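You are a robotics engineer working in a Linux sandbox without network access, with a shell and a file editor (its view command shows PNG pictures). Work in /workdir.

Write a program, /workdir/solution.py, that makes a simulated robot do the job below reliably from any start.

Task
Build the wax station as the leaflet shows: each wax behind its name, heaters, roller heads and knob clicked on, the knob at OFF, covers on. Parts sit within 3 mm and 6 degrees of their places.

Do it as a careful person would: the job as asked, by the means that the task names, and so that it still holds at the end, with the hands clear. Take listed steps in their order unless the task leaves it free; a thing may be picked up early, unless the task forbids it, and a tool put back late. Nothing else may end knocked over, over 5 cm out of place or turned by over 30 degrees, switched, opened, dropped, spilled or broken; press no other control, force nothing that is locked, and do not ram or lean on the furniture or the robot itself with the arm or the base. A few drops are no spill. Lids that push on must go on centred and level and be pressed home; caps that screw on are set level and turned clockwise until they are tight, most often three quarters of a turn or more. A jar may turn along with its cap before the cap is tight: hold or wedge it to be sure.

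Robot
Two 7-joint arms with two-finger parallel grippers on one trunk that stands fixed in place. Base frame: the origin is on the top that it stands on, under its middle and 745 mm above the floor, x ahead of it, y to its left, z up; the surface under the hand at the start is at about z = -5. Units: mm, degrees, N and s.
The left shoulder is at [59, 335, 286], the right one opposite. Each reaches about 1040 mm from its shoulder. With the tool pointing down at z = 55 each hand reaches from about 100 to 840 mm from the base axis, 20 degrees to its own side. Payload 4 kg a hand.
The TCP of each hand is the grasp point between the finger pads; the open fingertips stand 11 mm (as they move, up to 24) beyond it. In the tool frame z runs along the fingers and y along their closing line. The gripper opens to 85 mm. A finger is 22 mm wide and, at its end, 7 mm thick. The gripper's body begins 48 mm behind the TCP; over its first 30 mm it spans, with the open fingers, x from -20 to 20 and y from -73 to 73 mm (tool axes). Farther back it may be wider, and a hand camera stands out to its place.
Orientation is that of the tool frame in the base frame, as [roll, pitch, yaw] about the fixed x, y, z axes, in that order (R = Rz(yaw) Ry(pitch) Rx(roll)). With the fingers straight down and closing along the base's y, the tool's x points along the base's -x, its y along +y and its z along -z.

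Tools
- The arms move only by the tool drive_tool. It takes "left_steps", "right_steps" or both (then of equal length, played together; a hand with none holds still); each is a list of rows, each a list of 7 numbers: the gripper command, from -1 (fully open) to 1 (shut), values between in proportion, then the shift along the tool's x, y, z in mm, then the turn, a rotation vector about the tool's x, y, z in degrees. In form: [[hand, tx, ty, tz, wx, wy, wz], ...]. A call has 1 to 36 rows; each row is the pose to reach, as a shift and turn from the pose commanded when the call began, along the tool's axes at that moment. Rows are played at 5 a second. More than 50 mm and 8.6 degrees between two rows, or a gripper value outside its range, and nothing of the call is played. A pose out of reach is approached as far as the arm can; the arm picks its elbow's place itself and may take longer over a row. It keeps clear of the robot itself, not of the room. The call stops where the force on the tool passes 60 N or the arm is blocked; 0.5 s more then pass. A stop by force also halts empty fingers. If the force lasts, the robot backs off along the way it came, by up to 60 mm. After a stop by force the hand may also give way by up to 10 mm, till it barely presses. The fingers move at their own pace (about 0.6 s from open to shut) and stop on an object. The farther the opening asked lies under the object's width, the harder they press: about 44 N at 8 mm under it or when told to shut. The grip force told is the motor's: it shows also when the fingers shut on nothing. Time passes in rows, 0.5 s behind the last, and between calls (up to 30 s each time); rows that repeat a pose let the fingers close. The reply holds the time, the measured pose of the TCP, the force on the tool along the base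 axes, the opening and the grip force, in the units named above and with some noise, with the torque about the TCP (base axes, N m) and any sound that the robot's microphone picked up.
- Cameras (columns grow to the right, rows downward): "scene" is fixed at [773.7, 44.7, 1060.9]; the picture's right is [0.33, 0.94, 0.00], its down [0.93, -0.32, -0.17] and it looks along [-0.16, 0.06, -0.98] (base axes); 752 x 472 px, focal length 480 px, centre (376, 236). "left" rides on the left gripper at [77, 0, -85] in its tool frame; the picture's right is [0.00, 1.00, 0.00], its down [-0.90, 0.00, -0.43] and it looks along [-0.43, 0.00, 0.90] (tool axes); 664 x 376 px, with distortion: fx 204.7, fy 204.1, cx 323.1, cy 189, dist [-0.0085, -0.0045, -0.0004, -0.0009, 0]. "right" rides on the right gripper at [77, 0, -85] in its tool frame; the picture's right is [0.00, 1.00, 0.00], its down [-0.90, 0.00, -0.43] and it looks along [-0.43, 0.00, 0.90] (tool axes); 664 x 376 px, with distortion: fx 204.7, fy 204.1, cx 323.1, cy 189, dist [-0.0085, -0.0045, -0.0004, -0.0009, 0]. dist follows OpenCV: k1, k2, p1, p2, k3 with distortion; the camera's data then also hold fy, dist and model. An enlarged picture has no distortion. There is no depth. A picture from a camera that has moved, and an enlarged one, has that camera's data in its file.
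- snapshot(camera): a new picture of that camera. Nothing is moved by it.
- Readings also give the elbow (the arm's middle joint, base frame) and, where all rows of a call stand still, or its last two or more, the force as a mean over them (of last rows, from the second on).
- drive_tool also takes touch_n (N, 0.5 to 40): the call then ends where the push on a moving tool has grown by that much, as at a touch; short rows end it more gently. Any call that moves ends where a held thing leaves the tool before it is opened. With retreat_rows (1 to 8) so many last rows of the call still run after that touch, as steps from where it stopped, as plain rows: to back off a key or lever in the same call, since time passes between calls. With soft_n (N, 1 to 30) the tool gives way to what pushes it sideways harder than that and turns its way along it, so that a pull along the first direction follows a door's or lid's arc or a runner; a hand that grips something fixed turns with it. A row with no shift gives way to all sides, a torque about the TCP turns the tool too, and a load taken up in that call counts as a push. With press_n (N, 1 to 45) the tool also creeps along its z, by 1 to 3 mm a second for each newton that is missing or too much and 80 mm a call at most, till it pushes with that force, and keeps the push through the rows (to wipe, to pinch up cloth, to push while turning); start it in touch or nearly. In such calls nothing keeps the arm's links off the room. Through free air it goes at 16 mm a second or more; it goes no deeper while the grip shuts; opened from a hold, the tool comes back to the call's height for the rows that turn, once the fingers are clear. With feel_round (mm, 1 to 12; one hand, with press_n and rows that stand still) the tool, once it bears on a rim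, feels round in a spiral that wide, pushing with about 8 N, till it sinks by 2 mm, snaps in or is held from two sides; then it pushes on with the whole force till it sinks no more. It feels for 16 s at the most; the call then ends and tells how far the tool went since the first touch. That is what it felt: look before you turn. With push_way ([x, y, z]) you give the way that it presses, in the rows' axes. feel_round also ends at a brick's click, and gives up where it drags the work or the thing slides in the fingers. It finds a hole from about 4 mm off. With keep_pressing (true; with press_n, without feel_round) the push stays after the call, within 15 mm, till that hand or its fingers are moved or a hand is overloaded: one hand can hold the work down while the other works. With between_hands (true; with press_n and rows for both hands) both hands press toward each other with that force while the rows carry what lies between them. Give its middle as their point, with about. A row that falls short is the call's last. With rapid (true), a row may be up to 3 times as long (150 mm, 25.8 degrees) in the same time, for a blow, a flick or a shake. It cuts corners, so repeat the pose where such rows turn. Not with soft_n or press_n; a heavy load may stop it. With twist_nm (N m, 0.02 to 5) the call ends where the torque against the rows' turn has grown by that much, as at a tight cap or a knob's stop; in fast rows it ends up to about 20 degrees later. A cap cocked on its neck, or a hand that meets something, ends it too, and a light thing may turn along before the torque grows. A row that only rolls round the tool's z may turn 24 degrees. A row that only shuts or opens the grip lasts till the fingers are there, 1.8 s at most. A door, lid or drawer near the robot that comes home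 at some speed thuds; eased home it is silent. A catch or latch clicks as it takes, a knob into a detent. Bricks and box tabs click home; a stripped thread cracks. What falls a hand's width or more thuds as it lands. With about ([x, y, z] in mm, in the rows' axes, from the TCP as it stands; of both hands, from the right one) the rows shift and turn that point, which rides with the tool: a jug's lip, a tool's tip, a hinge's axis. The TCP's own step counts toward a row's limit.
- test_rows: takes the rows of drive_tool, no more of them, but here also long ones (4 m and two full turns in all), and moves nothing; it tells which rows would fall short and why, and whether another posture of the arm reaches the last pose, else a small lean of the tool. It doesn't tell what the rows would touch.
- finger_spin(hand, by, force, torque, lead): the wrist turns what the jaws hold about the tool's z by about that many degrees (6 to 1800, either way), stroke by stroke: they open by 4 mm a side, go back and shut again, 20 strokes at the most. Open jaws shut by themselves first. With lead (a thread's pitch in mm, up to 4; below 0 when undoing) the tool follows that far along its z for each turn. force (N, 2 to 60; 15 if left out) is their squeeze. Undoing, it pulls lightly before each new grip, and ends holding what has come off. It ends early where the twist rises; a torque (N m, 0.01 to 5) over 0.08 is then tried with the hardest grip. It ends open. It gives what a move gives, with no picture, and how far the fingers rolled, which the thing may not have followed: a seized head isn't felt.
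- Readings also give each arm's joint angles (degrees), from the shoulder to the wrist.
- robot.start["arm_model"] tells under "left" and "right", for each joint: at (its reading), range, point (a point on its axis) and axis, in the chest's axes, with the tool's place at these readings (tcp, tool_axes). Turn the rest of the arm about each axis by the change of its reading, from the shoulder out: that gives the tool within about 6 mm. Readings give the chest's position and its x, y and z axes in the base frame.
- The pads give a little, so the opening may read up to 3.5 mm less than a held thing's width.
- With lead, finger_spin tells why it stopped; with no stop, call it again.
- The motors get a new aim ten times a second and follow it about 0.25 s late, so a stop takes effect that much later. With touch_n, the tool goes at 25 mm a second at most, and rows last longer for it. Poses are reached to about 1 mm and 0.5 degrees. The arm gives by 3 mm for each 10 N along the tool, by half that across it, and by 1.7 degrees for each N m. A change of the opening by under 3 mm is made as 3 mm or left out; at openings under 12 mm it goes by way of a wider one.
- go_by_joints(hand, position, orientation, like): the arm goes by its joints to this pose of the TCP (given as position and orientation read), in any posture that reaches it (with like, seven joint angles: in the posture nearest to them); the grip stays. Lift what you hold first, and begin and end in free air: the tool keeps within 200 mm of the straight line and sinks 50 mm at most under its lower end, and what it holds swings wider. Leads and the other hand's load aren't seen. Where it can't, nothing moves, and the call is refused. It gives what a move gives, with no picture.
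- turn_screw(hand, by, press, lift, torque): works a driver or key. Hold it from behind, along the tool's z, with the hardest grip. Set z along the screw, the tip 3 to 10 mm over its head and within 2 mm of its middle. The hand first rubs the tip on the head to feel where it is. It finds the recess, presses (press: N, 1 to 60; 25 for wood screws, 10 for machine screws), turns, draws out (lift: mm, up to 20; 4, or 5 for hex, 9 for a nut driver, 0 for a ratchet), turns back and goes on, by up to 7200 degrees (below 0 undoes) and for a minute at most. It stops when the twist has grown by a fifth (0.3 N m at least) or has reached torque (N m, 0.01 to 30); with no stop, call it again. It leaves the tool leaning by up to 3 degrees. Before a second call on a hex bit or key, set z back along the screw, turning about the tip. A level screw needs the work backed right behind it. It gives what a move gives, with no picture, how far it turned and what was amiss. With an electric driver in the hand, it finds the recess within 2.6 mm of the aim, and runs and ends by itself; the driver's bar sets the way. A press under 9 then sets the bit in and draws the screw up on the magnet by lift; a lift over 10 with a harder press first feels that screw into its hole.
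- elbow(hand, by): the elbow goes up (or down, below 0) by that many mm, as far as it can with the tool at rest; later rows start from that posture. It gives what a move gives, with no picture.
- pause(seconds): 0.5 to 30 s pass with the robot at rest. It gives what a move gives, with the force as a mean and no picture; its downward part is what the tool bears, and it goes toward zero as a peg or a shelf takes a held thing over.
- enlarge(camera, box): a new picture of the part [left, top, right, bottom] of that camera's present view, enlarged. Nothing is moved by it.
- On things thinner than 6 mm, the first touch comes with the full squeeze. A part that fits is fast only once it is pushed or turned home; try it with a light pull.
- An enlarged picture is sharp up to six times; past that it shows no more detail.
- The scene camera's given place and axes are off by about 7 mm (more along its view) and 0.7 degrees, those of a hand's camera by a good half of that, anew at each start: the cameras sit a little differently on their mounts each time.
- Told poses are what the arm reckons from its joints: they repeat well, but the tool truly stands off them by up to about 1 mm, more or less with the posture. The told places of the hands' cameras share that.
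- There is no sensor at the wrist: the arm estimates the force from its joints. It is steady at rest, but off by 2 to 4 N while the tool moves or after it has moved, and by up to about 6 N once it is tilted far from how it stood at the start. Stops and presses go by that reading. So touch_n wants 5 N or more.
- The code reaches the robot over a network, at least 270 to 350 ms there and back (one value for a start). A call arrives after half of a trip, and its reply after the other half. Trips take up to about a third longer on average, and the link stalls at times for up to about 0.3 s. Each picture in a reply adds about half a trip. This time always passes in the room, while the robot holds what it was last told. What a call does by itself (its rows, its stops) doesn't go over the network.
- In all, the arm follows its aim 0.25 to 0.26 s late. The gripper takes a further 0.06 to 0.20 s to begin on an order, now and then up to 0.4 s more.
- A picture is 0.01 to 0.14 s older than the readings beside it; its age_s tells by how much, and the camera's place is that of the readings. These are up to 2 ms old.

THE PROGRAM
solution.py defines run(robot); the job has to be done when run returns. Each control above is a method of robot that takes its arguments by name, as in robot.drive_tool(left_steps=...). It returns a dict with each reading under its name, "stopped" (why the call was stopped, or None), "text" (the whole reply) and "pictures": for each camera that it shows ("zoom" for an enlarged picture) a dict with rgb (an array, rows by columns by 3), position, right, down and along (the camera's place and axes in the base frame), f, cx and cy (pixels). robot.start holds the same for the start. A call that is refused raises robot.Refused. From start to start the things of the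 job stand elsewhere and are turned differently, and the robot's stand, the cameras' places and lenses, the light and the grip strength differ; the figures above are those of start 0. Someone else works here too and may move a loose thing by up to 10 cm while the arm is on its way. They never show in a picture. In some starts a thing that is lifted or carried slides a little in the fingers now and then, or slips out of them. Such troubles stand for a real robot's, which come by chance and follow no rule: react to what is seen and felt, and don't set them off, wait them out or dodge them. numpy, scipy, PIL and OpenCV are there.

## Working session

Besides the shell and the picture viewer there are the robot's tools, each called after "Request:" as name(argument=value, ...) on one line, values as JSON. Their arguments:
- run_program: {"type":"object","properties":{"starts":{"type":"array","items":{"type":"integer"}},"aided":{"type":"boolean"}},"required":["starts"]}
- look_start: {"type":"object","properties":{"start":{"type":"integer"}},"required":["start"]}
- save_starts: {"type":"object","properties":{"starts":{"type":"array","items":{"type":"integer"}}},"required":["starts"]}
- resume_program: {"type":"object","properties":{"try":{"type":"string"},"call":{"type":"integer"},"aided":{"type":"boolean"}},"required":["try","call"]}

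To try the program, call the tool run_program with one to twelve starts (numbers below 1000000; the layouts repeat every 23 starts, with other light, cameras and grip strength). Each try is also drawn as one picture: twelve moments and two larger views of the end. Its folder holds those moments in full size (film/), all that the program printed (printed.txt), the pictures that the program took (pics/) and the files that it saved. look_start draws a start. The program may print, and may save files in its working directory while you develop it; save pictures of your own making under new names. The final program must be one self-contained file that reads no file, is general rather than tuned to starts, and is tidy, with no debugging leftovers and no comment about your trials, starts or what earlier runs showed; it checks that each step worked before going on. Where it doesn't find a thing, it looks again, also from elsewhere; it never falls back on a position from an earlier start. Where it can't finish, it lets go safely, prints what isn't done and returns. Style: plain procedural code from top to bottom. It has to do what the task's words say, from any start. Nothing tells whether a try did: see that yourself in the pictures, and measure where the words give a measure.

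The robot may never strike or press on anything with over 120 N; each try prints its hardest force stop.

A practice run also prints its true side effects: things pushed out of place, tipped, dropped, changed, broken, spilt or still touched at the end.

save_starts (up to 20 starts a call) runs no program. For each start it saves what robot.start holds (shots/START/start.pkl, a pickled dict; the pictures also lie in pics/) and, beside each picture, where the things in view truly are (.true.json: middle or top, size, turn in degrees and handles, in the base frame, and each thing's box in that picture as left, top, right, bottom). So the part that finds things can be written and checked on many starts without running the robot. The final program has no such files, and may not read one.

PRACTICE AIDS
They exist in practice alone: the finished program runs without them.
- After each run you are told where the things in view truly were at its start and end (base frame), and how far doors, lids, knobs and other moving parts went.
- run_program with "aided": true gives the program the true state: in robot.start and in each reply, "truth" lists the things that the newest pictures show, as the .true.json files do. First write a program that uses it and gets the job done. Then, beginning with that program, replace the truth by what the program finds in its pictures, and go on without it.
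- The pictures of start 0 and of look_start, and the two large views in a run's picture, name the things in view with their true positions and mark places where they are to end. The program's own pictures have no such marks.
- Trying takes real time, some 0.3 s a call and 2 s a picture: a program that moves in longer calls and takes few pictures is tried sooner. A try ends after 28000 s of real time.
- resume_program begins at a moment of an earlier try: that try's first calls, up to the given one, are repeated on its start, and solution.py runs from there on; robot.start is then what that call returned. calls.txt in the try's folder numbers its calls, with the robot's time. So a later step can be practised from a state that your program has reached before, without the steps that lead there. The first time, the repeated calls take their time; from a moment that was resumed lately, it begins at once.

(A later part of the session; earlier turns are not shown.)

```bash
cd /workdir && cat src/85_steps.py src/90_run.py
```

```text
# ----------------------------------------------------------------------------------------------
# Picking up, setting down and fitting.
# ----------------------------------------------------------------------------------------------

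ENTRIES = dict(knob=10, heater=12, wax=73, head=8, cover=55)  # how far over its seat a part begins to engage
FIRST_STOPS = dict(knob=6, heater=7, wax=6, head=9.5, cover=5)  # a part that stops higher than this has caught on a rim
PUSHES = dict(knob=(22,), heater=(24, 36), wax=(10,), head=(18, 27, 35), cover=(8,))
CLICKING = ("knob", "heater", "head")
PRESS_OPENINGS = dict(knob=0, heater=24, head=0)


def seat_pose(seat):
    return seat["on"]["part"]["pose"] @ seat["offset"]


def held_pose(job, hand):
    return tool_of(job, hand) @ job["held"][hand]["in_tool"]


def held_boxes(job):
    return joined([part_boxes(held["part"], held_pose(job, hand)) for hand, held in job["held"].items() if held])


def glance(job, hand, point, field=0.5):
    return look(job, hand, point, field * norm(point - carry(tool_of(job, hand), CAMERA_MOUNT[:3, 3])))


def view_from_above(job, point):
    """A view from the hand that is over the point, or from one that is sent there."""
    hand = min(HANDS, key=lambda one: norm(tool_of(job, one)[:3, 3] - point))
    if norm(carry(inv(tool_of(job, hand)), point) - 70 * Z) < 45:
        return glance(job, hand, point)
    for stance in CLOSE_STANCES:
        for view in look_round(job, nearer_hand(point), point, 90, [stance]):
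            return view
    raise RuntimeError("no hand gets a view of the seat")


def check_neighbours(job, view):
    """Marks as lost the loose parts that the view should show but does not."""
    for part in loose_parts(job):
        if part["doubted"] < 2:
            shape, blockers = SHAPES[part["kind"]], screens(job, part)
            _, _, _, scale, length = outline_in(view, shape, part["pose"], blockers)
            if length.sum() > 1.5 * sum(SIZES[part["kind"]]) and scale.min() > 0.7:
                pose, share = fit([view], shape, part["pose"], (2, 2, 0.3, 0.3, 0.3, 1), 3, blockers, axes=job["table"])
                if share < 0.4 or norm(middle_of(part, pose) - middle_of(part)) > 6:
                    DEBUG("neighbour", part["name"], share, middle_of(part, pose) - middle_of(part))
                    part.update(state="lost", doubted=part["doubted"] + 1)


def check_part(job, views, part):
    """Measures a loose part from close by; it is lost if it is no longer about there."""
    blockers, shape = screens(job, part), SHAPES[part["kind"]]
    standing = tilt_of(part["pose"]) < 1.5
    spread = (4, 4, 0.7, 0.01, 0.01, 4) if standing else (4, 4, 1, 1.5, 1.5, 3)
    pose, share = fit(views, shape, part["pose"], spread, 3, blockers, axes=job["table"])
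    if standing and part["kind"] == "knob":
        pose, share = upright(job, views, part, pose, blockers)
    share = min(share, fit(views[-1:], shape, pose, (0.3,) * 6, 0.7, blockers)[1])
    DEBUG("check", part["name"], step_between(part["pose"], pose), share)
    if share < (0.62 if part["kind"] == "heater" else 0.5):
        part["state"] = "lost"
        raise RuntimeError(f"the {part['name']} is not where it was")
    part["pose"] = pose


def check_hold(job, hand, view):
    """Measures how the part sits in the fingers. Tells whether it was seen.

    It may sit as gripped, slid a little, slid far or askew; the less likely a case, the better it has to fit.
    """
    held, tool = job["held"][hand], tool_of(job, hand)
    shape, spin = SHAPES[held["part"]["kind"]], 3 if held["part"]["kind"] == "knob" else 0.4
    first_view, first_pose = held["first_seen"]
    as_gripped = view["pose"] @ inv(first_view["pose"]) @ first_pose
    if view is not first_view and looks_the_same(first_view, view, shape, first_pose):
        held["in_tool"] = inv(tool) @ as_gripped
        return True
    pads = tool @ shift(8 * Z)
    near, far = [(grid(*span) + 2 * Z) @ tool[:3, :3].T for span in (((6, 0, 4), (0.5, 1, 1)), ((21, 0, 22), (1.5, 1, 2)))]
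    readings = []
    for doubt, moves, pitches, (aside, along, tipped) in ((0.0, np.zeros((1, 3)), [0], (0.7, 0.5, 0.3)),
                                                          (0.08, near, [0], (1, 1, 0.3)),
                                                          (0.11, far, [0], (2, 2, 0.3)),
                                                          (0.24, far, range(-40, 41, 2), (4, 4, 4))):
        guesses = []
        for pitch in pitches:
            pivoted = pads @ turn(pitch * Y) @ inv(pads) @ as_gripped
            scores = edge_scores([view], shape, pivoted, moves, 1.0)
            guesses.append((scores.max(), shift(moves[scores.argmax()]) @ pivoted))
        for guess in ranked(guesses)[:3]:
            pose, share = fit([view], shape, guess, (aside, 0.6, along, 0.3, tipped, spin), 2, axes=tool, slack=0.05)
            readings.append((share - doubt, pose))
    merit, pose = max(readings, key=lambda reading: reading[0])
    DEBUG("hold" if view is first_view else "slid", held["part"]["name"], step_between(as_gripped, pose), np.array([r[0] * 10 for r in readings]))
    if merit > 0.33:
        held["in_tool"] = inv(tool) @ pose
    return merit > 0.33


def move_dock(job, pose):
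    change = pose @ inv(job["dock"]["pose"])
    for part in job["parts"]:
        if part["state"] == "set":
            part["pose"] = change @ part["pose"]


def check_dock(job, views):
    """Measures the dock again, and seeks it if it was moved."""
    dock, shape = job["dock"], SHAPES["dock"]
    blockers = joined([held_boxes(job), screens(job, dock)])
    pose, share = fit(views, shape, dock["pose"], (2, 2, 1, 0.02, 0.02, 0.5), 3, blockers, slack=0.05)
    DEBUG("dock", step_between(dock["pose"], pose), share)
    if share < 0.6:
        views = [*views, look(job, "scene", dock["pose"][:3, 3], 260)]
        pose = search(views, shape, dock["pose"], (120, 120, 0), 40, 5, held_boxes(job))[0]
        pose, share = fit(views, shape, pose, (5, 5, 1, 0.02, 0.02, 2), 4, placed(pose @ inv(dock["pose"]), blockers))
        if share < 0.5:
            raise RuntimeError("the dock is not where it was")
    move_dock(job, pose)


def check_seat(job, view, seat):
    """Measures the dock and the part that offers the seat."""
    check_dock(job, [view])
    under = seat["on"]["part"]
    if under is not job["dock"]:
        blockers = joined([held_boxes(job), screens(job, under)])
        pose, share = fit([view], SHAPES[under["kind"]], under["pose"], (0.7, 0.7, 0.3, 0.1, 0.1, 0.7), 1.5, blockers, slack=0.05)
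        DEBUG("seat", under["name"], step_between(under["pose"], pose), share)
        if share > 0.6:
            under["pose"] = pose


def come_over(job, plan):
    """Takes the hand to where its approach begins, and checks there that all is as planned."""
    hand, part, tool = plan["hand"], plan["part"], plan["start"] @ plan["grasp"]["pose"]
    part["tried"].append(tool)
    travel(job, hand, tool @ shift(0, 0, -HOVER))
    already_lost = len(lost_parts(job))
    view = glance(job, hand, middle_of(part), 0.8)
    check_part(job, [view], part)
    check_neighbours(job, view)
    if len(lost_parts(job)) > already_lost or norm(middle_of(part) - middle_of(part, plan["start"])) > 5:
        part["tried"].pop()
        raise RuntimeError("something was moved")
    return view


def pick_up(job, plan):
    hand, part, grasp = plan["hand"], plan["part"], plan["grasp"]
    job["opening"][hand] = plan["openings"][0]
    views = [come_over(job, plan)]
    glide(job, hand, part["pose"] @ grasp["pose"] @ shift(0, 0, -grasp["bite"] - 12))
    views.append(glance(job, hand, middle_of(part)))
    check_part(job, views, part)
    tool = part["pose"] @ grasp["pose"]
    if feel_along(job, hand, [tool @ shift(0, 0, -grasp["bite"] - 6), tool]) and not is_at(job, hand, tool, 3.5):
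        part["state"] = "lost"
        raise RuntimeError(f"the fingers met something at the {part['name']}")
    set_opening(job, hand, grasp["span"] - 18)
    if not -6 < opening_of(job, hand) - grasp["span"] < 3:
        set_opening(job, hand, plan["openings"][0])
        part["state"] = "lost"
        raise RuntimeError(f"the fingers missed the {part['name']}")
    seen = inv(tool_of(job, hand)) @ part["pose"]
    centred = shift((seen @ grasp["pose"])[:3, 3] * (1, 0, 1)) @ inv(grasp["pose"])
    view = glance(job, hand, middle_of(part))
    held = job["held"][hand] = dict(part=part, grasp=grasp, in_tool=centred, first_seen=(view, tool_of(job, hand) @ centred))
    part["state"] = "held"
    if not check_hold(job, hand, view):
        let_go(job, hand, plan["openings"][0], "lost")
        raise RuntimeError(f"the {part['name']} does not sit squarely in the fingers")
    held["first_seen"] = view, held_pose(job, hand)
    if feel_along(job, hand, [shift(0, 0, 12) @ job["aim"][hand]], 10):
        let_go(job, hand, plan["openings"][0], "lost")
        raise RuntimeError(f"the {part['name']} does not come up")
    part["tried"].clear()


def ease_off(job, hand):
    """Takes back the push that a press or a touch has left."""
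    for _ in range(3):
        if norm(force_on(job, hand)) > 9:
            glide(job, hand, shift(force_on(job, hand) * GIVE_PER_NEWTON * 0.9) @ job["aim"][hand], 0.3)


def let_go(job, hand, opening, state):
    held = job["held"][hand]
    ease_off(job, hand)
    held["part"].update(state=state, pose=held_pose(job, hand))
    job["held"][hand] = None
    set_opening(job, hand, opening)


def withdraw(job, hand, distance=HOVER):
    glide(job, hand, job["aim"][hand] @ shift(0, 0, -distance))


def tool_for(job, hand, pose, height):
    """The tool pose that holds the part so high over that pose."""
    return shift(job["table"][:3, 2] * height) @ pose @ inv(job["held"][hand]["in_tool"])


def set_down(job, plan):
    hand, part, goal = plan["hand"], plan["part"], plan["goal"]
    travel(job, hand, tool_for(job, hand, goal, 25))
    check_hold(job, hand, glance(job, hand, middle_of(part, goal) + 25 * Z))
    if not feel_along(job, hand, [tool_for(job, hand, goal, height) for height in (14, -9)], 6):
        raise RuntimeError(f"the {part['name']} met no ground")
    let_go(job, hand, plan["openings"][1], "loose")
    part["pose"] = goal
    withdraw(job, hand)
    check_part(job, [glance(job, hand, middle_of(part))], part)


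def push(job, plan):
    hand, part = plan["hand"], plan["part"]
    job["opening"][hand] = 0
    come_over(job, plan)
    tool, move = part["pose"] @ plan["grasp"]["pose"], (plan["goal"] - plan["start"])[:3, 3]
    part["state"] = "lost"
    if feel_along(job, hand, [tool @ shift(0, 0, 10 - HOVER), tool]) and not is_at(job, hand, tool):
        raise RuntimeError(f"the fingers met something behind the {part['name']}")
    feel_along(job, hand, [shift(move) @ tool], 9)
    glide(job, hand, shift(-0.15 * move) @ job["aim"][hand], 0.3)
    withdraw(job, hand)


def height_over(job, hand, goal):
    return (inv(goal) @ held_pose(job, hand))[2, 3]


def press(job, hand, force, **options):
    """Presses straight down."""
    down = (-job["table"][:3, 2] @ job["aim"][hand][:3, :3]).round(4).tolist()
    drive(job, hand, [job["aim"][hand]] * 4, press_n=force, push_way=down, **options)


def line_up(job, hand, seat, twist):
    """Brings the held part to just over its seat, measuring both in the same pictures."""
    part = job["held"][hand]["part"]
    entry = ENTRIES[part["kind"]]
    for attempt in range(4):
        mouth = carry(seat_pose(seat), entry * Z)
        view = glance(job, hand, (mouth + middle_of(part, held_pose(job, hand))) / 2, 0.6)
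        if not check_hold(job, hand, view):
            raise RuntimeError(f"the {part['name']} has shifted in the fingers")
        check_seat(job, view, seat)
        if norm(carry(seat_pose(seat), entry * Z) - mouth) > 6:
            travel(job, hand, tool_for(job, hand, seat_pose(seat) @ twist, entry + 30))
        tool = tool_for(job, hand, seat_pose(seat) @ twist, entry + 7)
        if attempt and is_at(job, hand, tool, 3):
            break
        glide(job, hand, tool, 0.3)


def lower_in(job, hand, seat, twist):
    """Lowers the held part onto its seat, feeling round if it catches. Tells whether it got there."""
    kind, goal = job["held"][hand]["part"]["kind"], seat_pose(seat) @ twist
    feel_along(job, hand, [tool_for(job, hand, goal, height) for height in (ENTRIES[kind] + 4, -8)])
    DEBUG("touch", step_between(goal, held_pose(job, hand)))
    if height_over(job, hand, goal) > FIRST_STOPS[kind]:
        press(job, hand, 12, feel_round=3)
        DEBUG("felt", step_between(goal, held_pose(job, hand)))
    return height_over(job, hand, goal) < FIRST_STOPS[kind]


def press_home(job, part):
    """Pushes on the part's top with the fingertips. Tells whether it clicked or is all the way down."""
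    kind, clicks = part["kind"], job["clicks"]
    opening = PRESS_OPENINGS[kind]

    def cost(hand, tool):
        room = least_gap(placed(tool, hand_boxes(opening)[2:]), obstacles(job, hand, part))
        way = step_between(job["aim"][hand], tool)
        return reach_cost(hand, tool, 30, 5) + 20 * max(0, 6 - room) + 0.1 * norm(way)

    stances = [(hand, part["pose"] @ tool_at((0, 0, SIZES[kind][2] + fingertip(opening)), yaw))
               for hand in HANDS for yaw in range(0, 360, 30 if kind == "knob" else 180)]
    hand, tool = min(stances, key=lambda stance: cost(*stance))
    job["opening"][hand] = opening
    travel(job, hand, tool @ shift(0, 0, -18))
    if not feel_along(job, hand, [tool @ shift(0, 0, 6)]):
        withdraw(job, hand, 45)
        return job["clicks"] > clicks
    DEBUG("top touch", step_between(tool, tool_of(job, hand)))
    for force in (30, 45):
        if job["clicks"] == clicks:
            press(job, hand, force)
            DEBUG("top press", force, step_between(tool, tool_of(job, hand)), job["clicks"] - clicks)
    if job["clicks"] == clicks:
        glide(job, hand, job["aim"][hand] @ shift(0, 0, 3.5), 0.05, touch_n=10)
    height = -step_between(tool, tool_of(job, hand))[2]
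    ease_off(job, hand)
    withdraw(job, hand, 45)
    return job["clicks"] > clicks or abs(height) < FIRST_STOPS[kind] / 4


def seen_on(job, views, seat, part):
    """The part's pose on or just over the seat, if the views show it there."""
    shape, blockers = SHAPES[part["kind"]], screens(job, part)
    rise = 4 if part["kind"] in CLICKING else 0
    guess = search(views, shape, seat_pose(seat) @ shift(rise * Z), (3, 3, rise), 4, 0.7, blockers)[0]
    pose, share = fit(views, shape, guess, (1, 1, 0.3 + rise, 0.2, 0.2, 2), 1, blockers, slack=0.05 * len(views))
    votes, voters = colour_votes(views, paint_of(part), carry(pose, TOP_POINTS[part["kind"]]), 1)
    DEBUG("sits", part["name"], step_between(seat_pose(seat), pose), share, votes.sum() / max(voters.sum(), 1))
    return pose if share > 0.48 and votes.sum() > 0.5 * voters.sum() else None


def fit_on(job, plan, seat):
    hand, part, kind = plan["hand"], plan["part"], plan["part"]["kind"]
    twist = turn([0, 0, 180 * (plan["goal"][:3, 0] @ seat_pose(seat)[:3, 0] < 0)])
    travel(job, hand, tool_for(job, hand, seat_pose(seat) @ twist, ENTRIES[kind] + 30))
    clicks = job["clicks"]
    for _ in range(3):
        line_up(job, hand, seat, twist)
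        if lower_in(job, hand, seat, twist) or job["clicks"] > clicks:
            break
        glide(job, hand, tool_for(job, hand, seat_pose(seat) @ twist, ENTRIES[kind] + 20), 0.3)
    else:
        raise RuntimeError(f"the {part['name']} does not go onto its seat")
    for force in PUSHES[kind]:
        if job["clicks"] == clicks:
            press(job, hand, force)
            DEBUG("pressed", force, height_over(job, hand, seat_pose(seat)), job["clicks"] - clicks)
    let_go(job, hand, plan["openings"][1], "set")
    part["pose"] = seat_pose(seat)
    seat.update(part=part, done=kind in CLICKING and job["clicks"] > clicks)
    withdraw(job, hand, plan["grasp"]["bite"] + 30)


def secure(job, seat):
    """Presses the part on this seat home if it is one that clicks, or else checks how it sits."""
    part, kind = seat["part"], seat["part"]["kind"]
    if not (kind in CLICKING and press_home(job, part)):
        top = carry(part["pose"], SIZES[kind][2] * 0.8 * Z)
        view = view_from_above(job, top)
        check_seat(job, view, seat)
        pose = seen_on(job, [view], seat, part)
        if pose is None:
            pose = seen_on(job, look_round(job, nearer_hand(top), top, 90, CLOSE_STANCES), seat, part)
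        if pose is None:
            part["state"], seat["part"] = "lost", None
            raise RuntimeError(f"the {part['name']} is not on its seat")
        miss = step_between(seat_pose(seat), pose)
        if kind in ("knob", "heater") or norm(miss[:2]) > 2.2 or norm(miss[3:]) > 4.5:
            part["state"], part["pose"], seat["part"] = "loose", pose, None
        if kind in CLICKING or seat["part"] is None:
            raise RuntimeError(f"the {part['name']} is not home")
    seat["done"] = True


# ----------------------------------------------------------------------------------------------
# The job.
# ----------------------------------------------------------------------------------------------

ZONES = ((-295, 0), (0, 0), (350, -50), (320, 170))
SURVEY_STANCES = ((-25, 12, 24, 400), (0, 5, 0, 400), (25, 12, -24, 400))
MOST_MOVES, MOST_TROUBLES = 40, 12


def new_job(robot):
    """All that the program knows. Until it has been looked over, the room up to some height counts as filled."""
    names = [f"{wax} wax" for wax in WAXES] + ["heater"] * 4 + ["cover"] * 4 + ["roller head"] * 4 + ["knob"]
    return dict(robot=robot, reading=robot.start, cameras=robot.start["pictures"], clicks=0,
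                aim={hand: tool_pose(robot.start, hand) for hand in HANDS},
                opening=dict.fromkeys(HANDS, FULL_OPENING), held=dict.fromkeys(HANDS),
                correction=dict.fromkeys(CAMERAS, np.eye(4)), tint=dict.fromkeys(CAMERAS, np.ones(3)),
                room={}, unseen=box((-500, -1500, -50), (1500, 1500, 260)), steps=new_seats(None, WAXES),
                parts=[dict(name=name, kind=name.split()[-1], state="lost", pose=np.eye(4), doubted=0, missed=0, tried=[]) for name in names])


def new_seats(dock, labels):
    """The seats in the leaflet's order. Each lies at an offset from the part on an earlier one."""
    def seat(name, place, on, *offset):
        return dict(name=name, place=place, on=on, offset=shift(*offset), part=None, done=False)

    heaters = [seat("heater", wax, dict(part=dock), x, 0, 0.5) for wax, x in zip(labels, POCKETS)]
    waxes = [seat(f"{heater['place']} wax", heater["place"], heater, 0, 0, 11.5) for heater in heaters]
    heads = [seat("roller head", wax["place"], wax, 0, 0, 105) for wax in waxes]
    covers = [seat("cover", heater["place"], heater, 0, 0, 85) for heater in heaters]
    return [[seat("knob", "off", dict(part=dock), *SHAFT, 0.7)], heaters[::-1], waxes, heads[::-1], covers]


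def overview(job):
    for hand in HANDS:
        rest(job, hand)
    body = joined([robot_boxes(job["reading"], hand) for hand in HANDS])
    picture = call(job, "snapshot", camera="scene")["pictures"]["scene"]
    return make_view(picture, job["correction"]["scene"], job["tint"]["scene"], body)


def wide_views(job):
    """An overview, then one view after another from the hands high over the top."""
    yield overview(job)
    for point in np.array(list(itertools.product((550, 350), (0, 300, -300), [0]))):
        yield from look_round(job, nearer_hand(point), point, 400, [(0, 10, 0, 480)])


def get_bearings(job):
    """Finds the dock and the room, trues all three cameras and reads the labels."""
    clear_the_view(job)
    pose = next((pose for pose, score in map(find_dock, wide_views(job)) if score > 0.6), None)
    if pose is None:
        raise RuntimeError("the dock is not to be seen")
    dock = job["dock"] = dict(name="dock", kind="dock", state="set", pose=pose)
    job["parts"].append(dock)
    map_room(job, [overview(job)])
    job["unseen"] = joined([box((-500, -1500, -50), (1500, 1500, 125)), placed(np.eye(4), job["room"]["leaflet"], 20)])
    for hand, doubt in zip(HANDS, (20, 0.7)):
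        views = []
        for stances in (TRUING_STANCES, CLOSE_STANCES):
            views += look_round(job, hand, carry(dock["pose"], (18, -10, 0)), 150, stances)
            if true_camera(job, hand, views, doubt):
                break
        else:
            raise RuntimeError(f"the {hand} camera does not show the dock")
    job["steps"] = new_seats(dock, read_labels(dock, views))
    DEBUG([seat["place"] for seat in job["steps"][2]], dock["pose"][:3, 3], turn_of(dock["pose"]))
    rest(job, HANDS[-1])
    true_camera(job, "scene", [look(job, "scene", dock["pose"][:3, 3], 170)], 0.01)
    map_room(job, [overview(job)])


def survey(job, thorough):
    """Looks over the whole top from several sides for the lost parts; if thorough, for the loose ones too."""
    zones = [carry(job["table"], (x, y, MAT_HEIGHT)) for x, y in ZONES]
    views = [overview(job)] + [look(job, "scene", zone, 200) for zone in zones]
    for zone in sorted(zones, key=nearer_hand, reverse=True):
        views += look_round(job, nearer_hand(zone), zone, 190, CLOSE_STANCES if thorough else SURVEY_STANCES)
    map_room(job, views)
    area = carry(job["table"], grid((520, 300, 0), (4, 4, 1)) + (100, 100, 0))
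    for part in loose_parts(job) if thorough else []:
        part["state"] = "lost"
    find_parts(job, views[1:], area, False)
    if thorough:
        find_parts(job, views[1:], area, True)


def find_on_seats(job, views, part):
    """A part that slipped out over a seat may have dropped onto it."""
    for seat in itertools.chain(*job["steps"]):
        if seat["part"] is None and seat["on"]["part"] is not None and seat["name"].endswith(part["kind"]):
            if norm((seat_pose(seat) - part["pose"])[:2, 3]) < 30 and seen_on(job, views, seat, part) is not None:
                part.update(state="loose", pose=seat_pose(seat))
                if seat["name"] == part["name"]:
                    part["state"] = "set"
                    seat["part"] = part
                return


def seek_nearby(job, part):
    last = np.clip(carry(inv(job["table"]), middle_of(part)), (-400, -150, 20), (520, 330, 60))
    last = carry(job["table"], last)
    views = look_round(job, nearer_hand(last), last, 150, CLOSE_STANCES) + [look(job, "scene", last, 200)]
    check_dock(job, views)
    for view in views:
        check_neighbours(job, view)
    find_on_seats(job, views[:-1], part)
    for thorough in (False, True):
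        find_parts(job, views, last + grid((170, 170, 0), (4, 4, 1)), thorough)


def seek(job, seats):
    """Finds the lost parts again: round their last places, then everywhere, then along with all loose parts.

    A part that was sought in vain is left till one of these seats needs it.
    """
    lacking = {seat["name"] for seat in seats} - {part["name"] for part in loose_parts(job)}

    def wanted(part):
        return part["state"] == "lost" and part["missed"] < (3 if part["name"] in lacking else 1)

    for part in lost_parts(job):
        if wanted(part) and part["pose"][:3, 3].any():
            seek_nearby(job, part)
    if any(map(wanted, job["parts"])):
        survey(job, False)
    if missed := list(filter(wanted, job["parts"])):
        survey(job, True)
        for part in missed:
            part["missed"] += part["state"] == "lost"


def work_on(job, seats):
    """Fits one part on one of these seats or, if none lies ready, moves one so that it does."""
    first_seats = {seat["name"]: seat for seat in reversed(seats)}
    wanted = [part for part in loose_parts(job) if part["name"] in first_seats]
    pairs = [(part, first_seats[part["name"]]) for part in wanted if not is_pinned(job, part)]
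    direct = [(plan, seat) for part, seat in pairs if (plan := plan_fitting(job, part, part["pose"], seat))]
    if direct:
        plan, seat = min(direct, key=lambda one: one[0]["cost"])
        DEBUG("PLAN fit", plan["part"]["name"], seat["place"], plan["hand"], plan["cost"], plan["openings"], plan["grasp"]["bite"], turn_of(plan["grasp"]["pose"] @ FINGERS_DOWN))
        pick_up(job, plan)
        fit_on(job, plan, seat)
        return
    plans = itertools.chain((plan_upright(job, part, seat) for part, seat in pairs),
                            (plan_lying(job, part) for part, _ in pairs),
                            (plan_pushing(job, part) for part, _ in pairs),
                            (plan_clearing(job, part) for part in wanted))
    plan = next(filter(None, plans), None)
    if plan is None:
        raise RuntimeError(f"no {seats[0]['name']} can be taken")
    DEBUG("PLAN move", plan["part"]["name"], plan["hand"], plan["cost"], plan["openings"], plan["grasp"].get("bite"), turn_of(plan["grasp"]["pose"] @ FINGERS_DOWN), step_between(job["dock"]["pose"], plan["goal"]))
    if plan["grasp"]["span"] == 0:
        push(job, plan)
    else:
        pick_up(job, plan)
        set_down(job, plan)


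def recover(job):
    """Backs the hands off whatever they touch and sets down what they hold."""
    for hand in HANDS:
        ease_off(job, hand)
        held = job["held"][hand]
        if held:
            option = dict(cost=0, hand=hand, start=None, grasp=dict(held["grasp"], pose=inv(held["in_tool"])))
            plan = plan_standing(job, held["part"], [option], [Z, *SIDES], lambda pose: 0)
            if plan:
                set_down(job, plan)
            elif feel_along(job, hand, [shift(0, 0, -job["aim"][hand][2, 3]) @ job["aim"][hand]]):
                let_go(job, hand, held["grasp"]["span"] + 8, "lost")
                withdraw(job, hand)
        elif least_gap(placed(tool_of(job, hand), moving_boxes(job, hand)), obstacles(job, hand)) < TRAVEL_GAP:
            withdraw(job, hand, 45)


def fill(job, seats):
    """Works till each of these seats has its part."""
    troubles = 0
    for _ in range(MOST_MOVES):
        undone = [seat for seat in seats if not seat["done"] and seat["on"]["part"] is not None]
        if not undone or troubles == MOST_TROUBLES:
            return
        try:
            recover(job)
            seek(job, undone)
            if begun := [seat for seat in undone if seat["part"] is not None]:
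                secure(job, begun[0])
            else:
                work_on(job, undone)
        except RuntimeError as trouble:
            print(f"Trying again, as {trouble}.")
            troubles += 1


def stand_clear(job):
    """Sets down what the hands still hold and takes them out of the way."""
    for _ in range(4):
        try:
            recover(job)
            for hand in HANDS:
                rest(job, hand)
            return
        except RuntimeError as trouble:
            print(f"Trying again, as {trouble}.")


def run(robot):
    job = new_job(robot)
    try:
        get_bearings(job)
        survey(job, False)
        job["unseen"] = NO_BOXES
        for seats in job["steps"]:
            fill(job, seats)
        covers = job["steps"][-1]
        for seat in covers:  # They only rest on the heaters, so each is checked once more at the end.
            seat["done"] = False
        fill(job, covers[::-1])
    except RuntimeError as trouble:
        print(f"Stopped, as {trouble}.")
    stand_clear(job)
    missing = [f"{seat['name']} at {seat['place'].upper()}" for seat in itertools.chain(*job["steps"]) if not seat["done"]]
    print("Not done: " + ", ".join(missing) + "." if missing else "The wax station is built.")
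```

```bash
cd /workdir && cat dev/build.sh dev/trace.py dev/x_drop.py dev/x_opt.py dev/util.py dev/m_plan.py dev/sub.py dev/v.py dev/an.py dev/m_find.py; ls dev runs; nproc; free -g
```

```text
#!/bin/bash
cd /workdir; cat src/*.py "$@" > solution.py; python3 -m py_compile solution.py

# ---- development only ----
import pickle, time, os, traceback
np.set_printoptions(precision=2,suppress=True,linewidth=170)
VIEWS=[];TAG=['']
_look=look
def look(job,camera,point,radius):
    v=_look(job,camera,point,radius);v.update(camera=camera,tool=None if camera=='scene' else tool_of(job,camera));v['n']=len(VIEWS);v['tag']=TAG[0];v['call']=NCALL[0]
    k={a:v[a] for a in('told','pose','f','centre','blockers','tint','camera','tool','n','tag','call')}
    k['png']=cv2.imencode('.png',v['rgb'])[1];k['width']={h:opening_of(job,h) for h in HANDS}
    k['state']=pickle.dumps({**{a:job[a] for a in job if a not in('robot','reading','views','cameras')},'held':{h:H and dict(H,first_seen=None) for h,H in job['held'].items()}})
    VIEWS.append(k);return v
_call=call;NCALL=[0];CALLS=open('mycalls.txt','w')
def call(job,control,**kw):
    r=_call(job,control,**kw);NCALL[0]+=1
    h=kw.get('hand') or ('left' if 'left_steps' in kw else 'right' if 'right_steps' in kw else None)
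    if h and h+'_position' in r:
        ex={k:v for k,v in r.items() if not k.startswith(('left_','right_','chest','text','truth','pictures','time_s','stopped ')) and 'joints allow' not in k and v is not None}
        print(NCALL[0],r['time_s'],control,h,len(kw.get(h+'_steps',[])),{k:v for k,v in kw.items() if 'steps' not in k and k!='hand'},r[h+'_position'],r[h+'_orientation'],'F',r[h+'_wrist_force'],'w',r[h+'_width'],'j',np.round(r[h+'_joint angles']).astype(int).tolist(),ex or '',file=CALLS,flush=True)
    else: print(NCALL[0],control,kw if control!='test_rows' else '','view',len(VIEWS),file=CALLS,flush=True)
    return r
def dump(job):
    pickle.dump(dict(views=VIEWS,job={a:job[a] for a in job if a not in('robot','views')}),open('log.pkl','wb'))
DBG=open('debug.txt','w');T0=time.time();JOB=[None]
def DEBUG(*a):
    t=JOB[0]['reading']['time_s'] if JOB[0] else 0
    print(f'c{NCALL[0]} v{len(VIEWS)-1} t{t:.0f} r{time.time()-T0:.0f}',*[round(float(x),2) if isinstance(x,(float,np.floating)) else '['+' '.join('%.1f'%y for y in x.ravel())+']' if isinstance(x,np.ndarray) else x for x in a],file=DBG,flush=True)
_new_job=new_job
def new_job(robot):
    JOB[0]=_new_job(robot);return JOB[0]
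import builtins
TROUBLES=[0];MAXT=99
def print(*a,**k):
    builtins.print(*a,**k)
    if 'file' not in k and str(a[0]).strip():
        DEBUG('!!',*a);TROUBLES[0]+=1
        if TROUBLES[0]>MAXT: raise SystemError('too many troubles')
_work_on=work_on
def work_on(job,seats):
    pickle.dump({a:job[a] for a in job if a!='robot'},open(f'state{NCALL[0]}.pkl','wb'));return _work_on(job,seats)
RESUME=None
def resumed(robot):
    job=JOB[0]=pickle.load(open('/workdir/runs/%s/state%d.pkl'%RESUME,'rb'));job['robot']=robot;NCALL[0]=RESUME[1]
    job.setdefault('tint',dict.fromkeys(CAMERAS,np.ones(3)))
    for p in job['parts']:
        p.setdefault('tried',[]);p.setdefault('missed',0)
    for a,b in zip(sum(job['steps'],[]),sum(new_seats(job['dock'],WAXES),[])): 
        a['offset']=b['offset']
        if a['part']: a['part']['pose']=seat_pose(a)
    for seats in job['steps']: fill(job,seats)
    recover(job)
    for hand in HANDS: rest(job,hand)
_run=run
def run(robot):
    try: (resumed if RESUME else _run)(robot)
    except Exception: traceback.print_exc(file=DBG);DBG.flush();builtins.print('CRASH')
    finally: dump(JOB[0])
# drop test: opens the fingers during some carries
MAXT=60;PDROP=dict(knob=.7,heater=.35,wax=.5,head=.6,cover=.6);RNG=[None];DROPS={}
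_call2=call;_go_to=go_to;ARMED=[False];TRUTH={}
def go_to(job,hand,goal):
    if RNG[0] is None: RNG[0]=np.random.default_rng(int(abs(sum(job['robot'].start['left_position'])*10)))
    H=job['held'][hand]
    ARMED[0]=bool(H) and DROPS.get(id(H['part']),0)<1+(H['part']['kind']=='knob') and RNG[0].random()<PDROP[H['part']['kind']]
    try: _go_to(job,hand,goal)
    finally: ARMED[0]=False
def call(job,control,**kw):
    h='left' if 'left_steps' in kw else 'right'
    if ARMED[0] and control=='drive_tool' and len(kw[h+'_steps'])>5 and job['held'][h]:
        ARMED[0]=False;p=job['held'][h]['part'];DROPS[id(p)]=DROPS.get(id(p),0)+1
        R=kw[h+'_steps'];k=int(RNG[0].integers(1,min(len(R)-1,12)));g=max(-1,1-2*(job['held'][h]['grasp']['span']+16)/85)
        r=_call2(job,control,**{h+'_steps':R[:k]+[[g,*x[1:]] for x in R[k:k+3]]});DEBUG('note DROP',p['name'],k,len(R))
        return dict(r,stopped='the held thing left the tool')
    r=_call2(job,control,**kw)
    if r.get('truth') is not None and control=='enlarge': TRUTH[len(VIEWS)]=r['truth']
    return r
_seek_nearby=seek_nearby
def seek_nearby(job,part):
    n=len(VIEWS)
    try: _seek_nearby(job,part)
    finally:
        seen={}
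        for i in range(n,len(VIEWS)):
            T=TRUTH.get(i) or []
            for t in (T.get('things',[]) if isinstance(T,dict) else T): seen[tuple(np.round(np.array(t['centre'])/8))]=t
        for t in seen.values():
            if not any(p['name'] in t['name'] and p['state'] in('loose','set') and norm(middle_of(p)-t['centre'])<4 and abs(tilt_of(p['pose'])-t.get('tilt',0))<8 for p in job['parts']):
                DEBUG('note UNMATCHED',t['name'],t['centre'],t.get('tilt'))
MAXT=10
import os
os.environ['OPENBLAS_NUM_THREADS']='1'
import pickle,glob,sys,json,time,os
import numpy as np
np.set_printoptions(precision=2,suppress=True,linewidth=170)
sys.path.insert(0,'/workdir')
from mont import mont
for _f in sorted(glob.glob('/workdir/src/*.py')): exec(compile(open(_f).read(),_f,'exec'))
CAM0=shift(77,0,-85)@turn([0,-25.5,0])@turn([0,0,90])
def oldviews(run):
    L=pickle.load(open(glob.glob(f'/workdir/runs/{run}*/log.pkl')[0],'rb'));out=[]
    for n,kw,r in L:
        if n=='enlarge':
            v=make_view(r['pictures']['zoom']);h=kw['camera']
            v.update(hand=h,tool=r['tool'].get(h),tools=r['tool'],width=r['width'].get(h),widths=r['width'],truth=r.get('truth'));out.append(v)
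    return out
def draw(v,items,blockers=None,up=1):
    im=cv2.resize(v['rgb'][...,::-1],None,fx=up,fy=up,interpolation=cv2.INTER_CUBIC).copy()
    for sh,T in items:
        o=outline_in(v,sh,T,NO_BOXES if blockers is None else blockers)
        for p in o[1]:
            q=((p+.5)*up-.5).round().astype(int); im[q[1],q[0]]=(255,255,0)
            if up>1: cv2.circle(im,tuple(map(int,q)),1,(255,255,0),-1)
    return im
def drawboxes(im,v,boxes,col=(0,255,255)):
    for b in boxes:
        C=np.array(list(itertools.product((-1,1),repeat=3)))
        P=(C*b[3,:3])@b[:3,:3].T+b[:3,3];uv,d=project(v,P)
        for i in range(8):
            for j in range(i):
                if np.abs(C[i]-C[j]).sum()==2 and d[i]>5 and d[j]>5: cv2.line(im,tuple(map(int,uv[i])),tuple(map(int,uv[j])),col,1,cv2.LINE_AA)
    return im
def shapefit(build,par,free,obs,reaches,spread=(3,3,3,2,2,2),blk=None,quiet=False):
    """obs: list of [views, pose]; refines par[free] and poses"""
    from scipy.spatial import cKDTree
    for reach in reaches:
        sh=build(par);shs=[build({**par,k:par[k]+.02}) for k in free]
        Hs=np.eye(len(free))*1;gs=np.zeros(len(free));qs=[]
        for n,o in enumerate(obs):
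            B=NO_BOXES if blk is None else blk[n]
            if len(o)<3:o.append(o[1])
            o[1],q=fit(o[0],sh,o[2],spread,reach,B,slack=.01 if len(o[0])==1 else .3,start=o[1]);qs.append(q)
            nv=len(o[0]);N=len(free)+6+3*nv
            H=np.diag(np.r_[np.zeros(len(free)),1/np.square(spread),np.full(3*nv,1/.3**2)]);g=np.zeros(N)
            Rw=np.kron(np.eye(2),o[2][:3,:3]);a=len(free)
            H[a:a+6,a:a+6]=Rw.T@H[a:a+6,a:a+6]@Rw;g[a:a+6]=-H[a:a+6,a:a+6]@step_between(o[2],o[1])
            for k,v in enumerate(o[0]):
                m=match_edges(v,sh,o[1],reach,B)
                if m is None: continue
                miss=edge_misses(v,m,o[1]);flat=(m['goal']-v['centre'])/v['f']
                push=np.c_[m['normals'],-(m['normals']*flat).sum(1)]@v['pose'][:3,:3].T;po=push@o[1][:3,:3]
                J=np.zeros((len(miss),N))
                for i,s in enumerate(shs):
                    P,D=edge_samples(s,.5)[:2]
                    if 'tree' not in s: s['tree']=cKDTree(P)
                    j=s['tree'].query(m['own'])[1];e=P[j]-m['own'];e-=D[j]*(e*D[j]).sum(1)[:,None];e[norm(e,axis=1)>.1]=0
                    J[:,i]=(e*po).sum(1)/.02
                J[:,a:a+3]=po;J[:,a+3:a+6]=np.radians(np.cross(m['own'],po));J[:,a+6+3*k:a+9+3*k]=push
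                w=m['sure']*m['length']/10/(.01+(.4/m['scale'])**2)/(1+(miss/(.6*np.maximum(reach,2/m['scale'])))**2)**2
                H+=J.T@(J*w[:,None]);g+=J.T@(miss*w)
            K=H[:a,a:]@inv(H[a:,a:]);Hs+=H[:a,:a]-K@H[a:,:a];gs+=g[:a]-K@g[a:]
        d=np.linalg.solve(Hs,gs);sd=np.sqrt(np.diag(inv(Hs)))
        for k,x in zip(free,d):par[k]+=x
    print('q',np.round(qs,2));print({k:(round(float(par[k]),2),round(float(s),2)) for k,s in zip(free,sd)})
    return par
def loadrun(run):
    L=pickle.load(open(sorted(glob.glob(f'/workdir/runs/{run}/log.pkl'))[-1],'rb'));return L
def mkview(k,correction=None):
    t=k['told'];v=make_view(dict(rgb=cv2.imdecode(k['png'],1),position=t[:3,3],right=t[:3,0],down=t[:3,1],along=t[:3,2],f=k['f'],cx=k['centre'][0]+.5,cy=k['centre'][1]+.5),np.eye(4),np.ones(3),k['blockers'])
    v.update({a:k[a] for a in k if a not in('png',)})
    if correction: v['pose']=t@correction[k['camera']]
    return v
def drawmatch(v,sh,T,blk=NO_BOXES,size=420,rad=38):
    c,d=project(v,carry(T,sh['edges'][0].min(0)/2+sh['edges'][0].max(0)/2));s=size/2/(rad*v['f']/d)
    M=np.array([[s,0,size/2-s*c[0]],[0,s,size/2-s*c[1]]]);im=cv2.warpAffine(v['rgb'][...,::-1],M,(size,size),flags=cv2.INTER_CUBIC)
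    m=match_edges(v,sh,T,.5,blk)
    if m is None: return im
    ok=(abs(edge_misses(v,m,T))<np.maximum(.4,1/m['scale']))*np.minimum(2*m['sure'],1)
    for p,o in zip(project(v,carry(T,m['own']))[0],ok): cv2.circle(im,tuple(map(int,(M@[*p,1]).round())),1,(0,int(255*o),int(255*(1-o))),-1)
    return im
def crop(v,c,size=260,rad=36):
    c,d=project(v,np.array(c,float));s=size/2/(rad*v['f']/d)
    return cv2.warpAffine(v['rgb'][...,::-1],np.array([[s,0,size/2-s*c[0]],[0,s,size/2-s*c[1]]]),(size,size),flags=cv2.INTER_CUBIC)
# offline: plan the whole job from a state (run dir with state pickles, or survey log)
exec(open('/workdir/dev/util.py').read())
def DEBUG(*a):
    if str(a[0]).startswith('PLAN'): print(' ',*[round(float(x),1) if isinstance(x,(float,np.floating)) else x.round().astype(int).tolist() if isinstance(x,np.ndarray) else x for x in a],'%.1fs'%(time.time()-T0[0]))
T0=[0]
def hop(job,hand,goal):
    poses=route(job,hand,goal);job['aim'][hand]=goal
def pick_up(job,plan):
    h=plan['hand'];job['aim'][OTHER[h]]=RESTS[OTHER[h]];job['opening'][h]=job['reading'][h+'_width']=plan['openings'][0]
    t=plan['start']@plan['grasp']['pose'];hop(job,h,t@shift(0,0,-HOVER));job['aim'][h]=shift(0,0,12)@t
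    job['held'][h]=dict(part=plan['part'],in_tool=inv(plan['grasp']['pose']));plan['part']['state']='held';job['reading'][h+'_width']=plan['grasp']['span']
def put(job,plan,up,back):
    h=plan['hand'];hop(job,h,tool_for(job,h,plan['goal'],up));job['aim'][h]=tool_for(job,h,plan['goal'],0)@shift(0,0,-back)
    job['held'][h]=None;plan['part'].update(state='loose',pose=plan['goal'])
def push(job,plan): plan['part']['pose']=plan['goal']
def set_down(job,plan): put(job,plan,25,HOVER)
def fit_on(job,plan,seat):
    put(job,plan,ENTRIES[plan['part']['kind']]+30,plan['grasp']['bite']+30);plan['part']['state']='set';seat.update(part=plan['part'],done=True)
for run in sys.argv[1:]:
    f=sorted(glob.glob(f'/workdir/runs/{run}*/state*.pkl')+glob.glob(f'/workdir/dev/states/{run}.pkl'),key=lambda f:(len(f),f))[0]
    job=pickle.load(open(f,'rb'));print(f);job['aim']=dict(RESTS)
    for p in job['parts']: p['tried']=[]
    for seats in job['steps']:
        for _ in range(14):
            undone=[s for s in seats if not s['done'] and s['on']['part'] is not None]
            if not undone: break
            T0[0]=time.time()
            try: work_on(job,undone)
            except RuntimeError as e:
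                print('  !!!!',e);job['held']=dict.fromkeys(HANDS);break
def sub(p,a,b):
    import glob
    p=glob.glob(f'/workdir/src/{p}*')[0] if not p.startswith(('src','dev')) else p
    s=open(p).read();assert s.count(a)==1,(p,a,s.count(a));open(p,'w').write(s.replace(a,b))
def between(p,a,b,new):
    import glob
    p=glob.glob(f'/workdir/src/{p}*')[0] if not p.startswith(('src','dev')) else p
    s=open(p).read();i=s.index(a);j=s.index(b,i) if b else len(s);open(p,'w').write(s[:i]+new+s[j:])
# usage: v.py run view...   draws the state's parts over the views (state of the next view = after the fit)
exec(open('/workdir/dev/util.py').read())
L=loadrun(sys.argv[1]+'*');ims=[]
for a in sys.argv[2:]:
    n=int(a.rstrip('r'));k=L['views'][n];v=mkview(k)
    J=pickle.loads(k['state'])
    items=[]
    if not a.endswith('r'):
        items=[(SHAPES[p['kind']],p['pose']) for p in J['parts'] if p['state'] in('loose','set')]
        h=k['camera']
        if h!='scene' and J['held'][h]: items.append((SHAPES[J['held'][h]['part']['kind']],k['tool']@J['held'][h]['in_tool']))
    im=draw(v,items);cv2.putText(im,str(n),(5,25),0,.8,(0,0,255),2);ims.append(im)
H=max(i.shape[0] for i in ims);W=max(i.shape[1] for i in ims);c=2 if len(ims)>1 else 1
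out=np.zeros((H*((len(ims)+c-1)//c),W*c,3),np.uint8)
for i,im in enumerate(ims): out[i//c*H:i//c*H+im.shape[0],i%c*W:i%c*W+im.shape[1]]=im
if os.path.exists('pics/a.png'): os.remove('pics/a.png')
cv2.imwrite('pics/a.png',out);print(out.shape)
# usage: an.py run-prefix [context]  prints only the unusual lines of debug.txt
import sys,re,glob
import numpy as np
ctx=int(sys.argv[2]) if len(sys.argv)>2 else 0
for d in sorted(glob.glob(f'/workdir/runs/{sys.argv[1]}*')):
    try: L=[re.sub(r' r\d+ ',' ',l.rstrip()) for l in open(d+'/debug.txt')]
    except OSError: continue
    print('==',d.split('/')[-1],L[0][L[0].find(' ['):] if "['honey', 'rose', 'aloe', 'azure']" not in L[0] else '');show=set();began=False
    for i,l in enumerate(L):
        w=l.split();A=[np.array(x.split(),float) for x in re.findall(r'\[([-\d. ]+)\]',l)]
        k=w[3] if len(w)>3 else ''
        bad=False
        if not re.match(r'c\d+ v',l): bad=True
        elif k=='!!':
            bad=True
            if 'built' not in l: show|=set(range(i-ctx,i))
        elif k=='PLAN': began=True;bad=w[4]=='move' or float(re.search(r'(left|right) ([\d.]+)',l)[2])>55
        elif k=='check': bad=float(w[-1])<.6 or abs(A[0]).max()>3
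        elif k=='hold': bad=A[1].max()<4.8 or abs(A[0]).max()>2
        elif k=='dock': bad=float(w[-1])<.7 or abs(A[0]).max()>2.2
        elif k=='seat': bad=abs(A[0]).max()>1.3 and float(w[-1])>.6
        elif k=='touch': bad=A[0][2]>8 or abs(A[0][:2]).max()>1.5 or A[0][2]<-1.6
        elif k=='sits': bad=float(w[-2])<.56 or abs(A[0]).max()>1.5 or float(w[-1])<.8
        elif k=='slid': bad=abs(A[0]).max()>1.2 or A[1].max()<4.8
        elif k in('felt','neighbour','note'): bad=True
        elif k=='top': bad=(w[5]=='45' and w[-1]=='0') or abs(A[0]).max()>3
        elif k=='pressed' or i==0: pass
        else: bad=(began and float(w[-1])>.45) or .49<float(w[-1])<.64
        if bad: show.add(i)
    for i in sorted(show): print(L[i].replace('Trying again, as ','')[:130])
# usage: m_find.py run... (verbose if one): repeats the first survey offline
exec(open('/workdir/dev/util.py').read())
VERB=len(sys.argv)==2
def DEBUG(n,u,m,t,a,b):
    if VERB: print('   ',n,u,m.round(),round(t),np.round(a,2),np.round(b,2),round(time.time()-t0,1))
    SH.append((n,round(b,2),m))
def setup(r):
    L=loadrun(r);i=next(i for i,k in enumerate(L['views']) if any(p['state']=='loose' for p in pickle.loads(k['state'])['parts']))
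    job=pickle.loads(L['views'][i]['state']);s=next(i for i,k in enumerate(L['views']) if k['camera']=='scene')
    V=[mkview(k,job['correction']) for k in L['views'][:i]]
    tint={c:tint_of([v for v in V[:s+1] if v['camera']==c],job['dock'],job['correction'][c]) for c in CAMERAS}
    for v in V: v['tint']=tint[v['camera']]
    for p in job['parts']:
        if p['kind']!='dock': p.update(state='lost',pose=np.eye(4))
    return job,V[s+1:],json.load(open(f'shots/{int(r.split("start")[-1])%23 or 23}/pics/000_scene.true.json'))['things']
if __name__=='__main__' and 'LIB' not in globals():
  for r in sys.argv[1:]:
    r=r.split('/')[-1];job,V,T=setup(r);SH=[];t0=time.time()
    find_parts(job,V,carry(job['table'],grid((520,300,0),(4,4,1))+(100,100,0)),False)
    true=lambda n,m:any(n in t['name'] and norm(m-t['centre'])<5 for t in T) or n=='knob'
    print(r,round(time.time()-t0),'s lost',[p['name'] for p in lost_parts(job)],'weak',' '.join(f'{n[:4]}{s:.2f}' for n,s,m in SH if true(n,m) and .3<s<.68),'false',' '.join(f'{n[:4]}{s:.2f}' for n,s,m in SH if not true(n,m) and s>.35))
    for t in T:
        c=[middle_of(p)-t['centre'] for p in job['parts'] if p['state']=='loose' and p['name'] in t['name']]
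        e=min(c,key=norm) if c else np.full(3,99)
        if norm(e[:2])>2.5 or abs(e[2])>6: print('  off',t['name'],t['centre'],e)
dev:
an.py
ba0.py
base.pkl
build.sh
cal19.pkl
core0.py
docks.pkl
kin.py
m_arm.py
m_base.py
m_body.py
m_body2.py
m_cal.py
m_cal2.py
m_col.py
m_find.py
m_hold.py
m_knob.py
m_leaf.py
m_parts.py
m_plan.py
m_room.py
m_room2.py
sol_015.py
states
sub.py
trace.py
util.py
v.py
x_body.py
x_drop.py
x_gbj.py
x_opt.py
x_survey.py

runs:
003_start19
004_start19
005_start19
006_start19
007_start19
008_start19
008_start6
009_start17
009_start19
009_start22
009_start6
010_start2
011_start2
012_start2
013_start2
014_start2
015_start17
015_start22
015_start6
016_start2
017_start20
017_start21
017_start7
017_start9
018_start21
019_start21
020_start21
021_start10
021_start12
021_start15
021_start3
021_start43
021_start8
022_start0
022_start11
022_start14
022_start16
022_start18
022_start4
023_start13
023_start5
2
               total        used        free      shared  buff/cache   available
Mem:               3           0           3           0           0           3
Swap:              0           0           0
```

```bash
cd /workdir; ls runs/023_start13 | head -50; ls runs/023_start5 | head -80
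```

```text
calls.txt
debug.txt
film
film.png
log.pkl
mycalls.txt
pics
printed.txt
solution.py
state116.pkl
state136.pkl
state156.pkl
state176.pkl
state195.pkl
state214.pkl
state239.pkl
state258.pkl
state278.pkl
state296.pkl
state313.pkl
state333.pkl
state354.pkl
state375.pkl
state397.pkl
state418.pkl
state438.pkl
state500.pkl
state521.pkl
state540.pkl
state559.pkl
state84.pkl
calls.txt
debug.txt
film
film.png
log.pkl
mycalls.txt
pics
printed.txt
solution.py
state1009.pkl
state102.pkl
state1029.pkl
state1053.pkl
state1075.pkl
state1097.pkl
state1118.pkl
state1136.pkl
state1156.pkl
state1175.pkl
state1186.pkl
state1209.pkl
state122.pkl
state1229.pkl
state1248.pkl
state1286.pkl
state1319.pkl
state1345.pkl
state1387.pkl
state140.pkl
state1420.pkl
state1439.pkl
state1460.pkl
state1479.pkl
state1501.pkl
state1524.pkl
state1543.pkl
state1580.pkl
state1618.pkl
state1636.pkl
state1653.pkl
state219.pkl
state245.pkl
state268.pkl
state294.pkl
state315.pkl
state338.pkl
state350.pkl
state372.pkl
state385.pkl
state405.pkl
state423.pkl
state443.pkl
state461.pkl
state486.pkl
state502.pkl
state533.pkl
state554.pkl
state576.pkl
state712.pkl
state986.pkl
```

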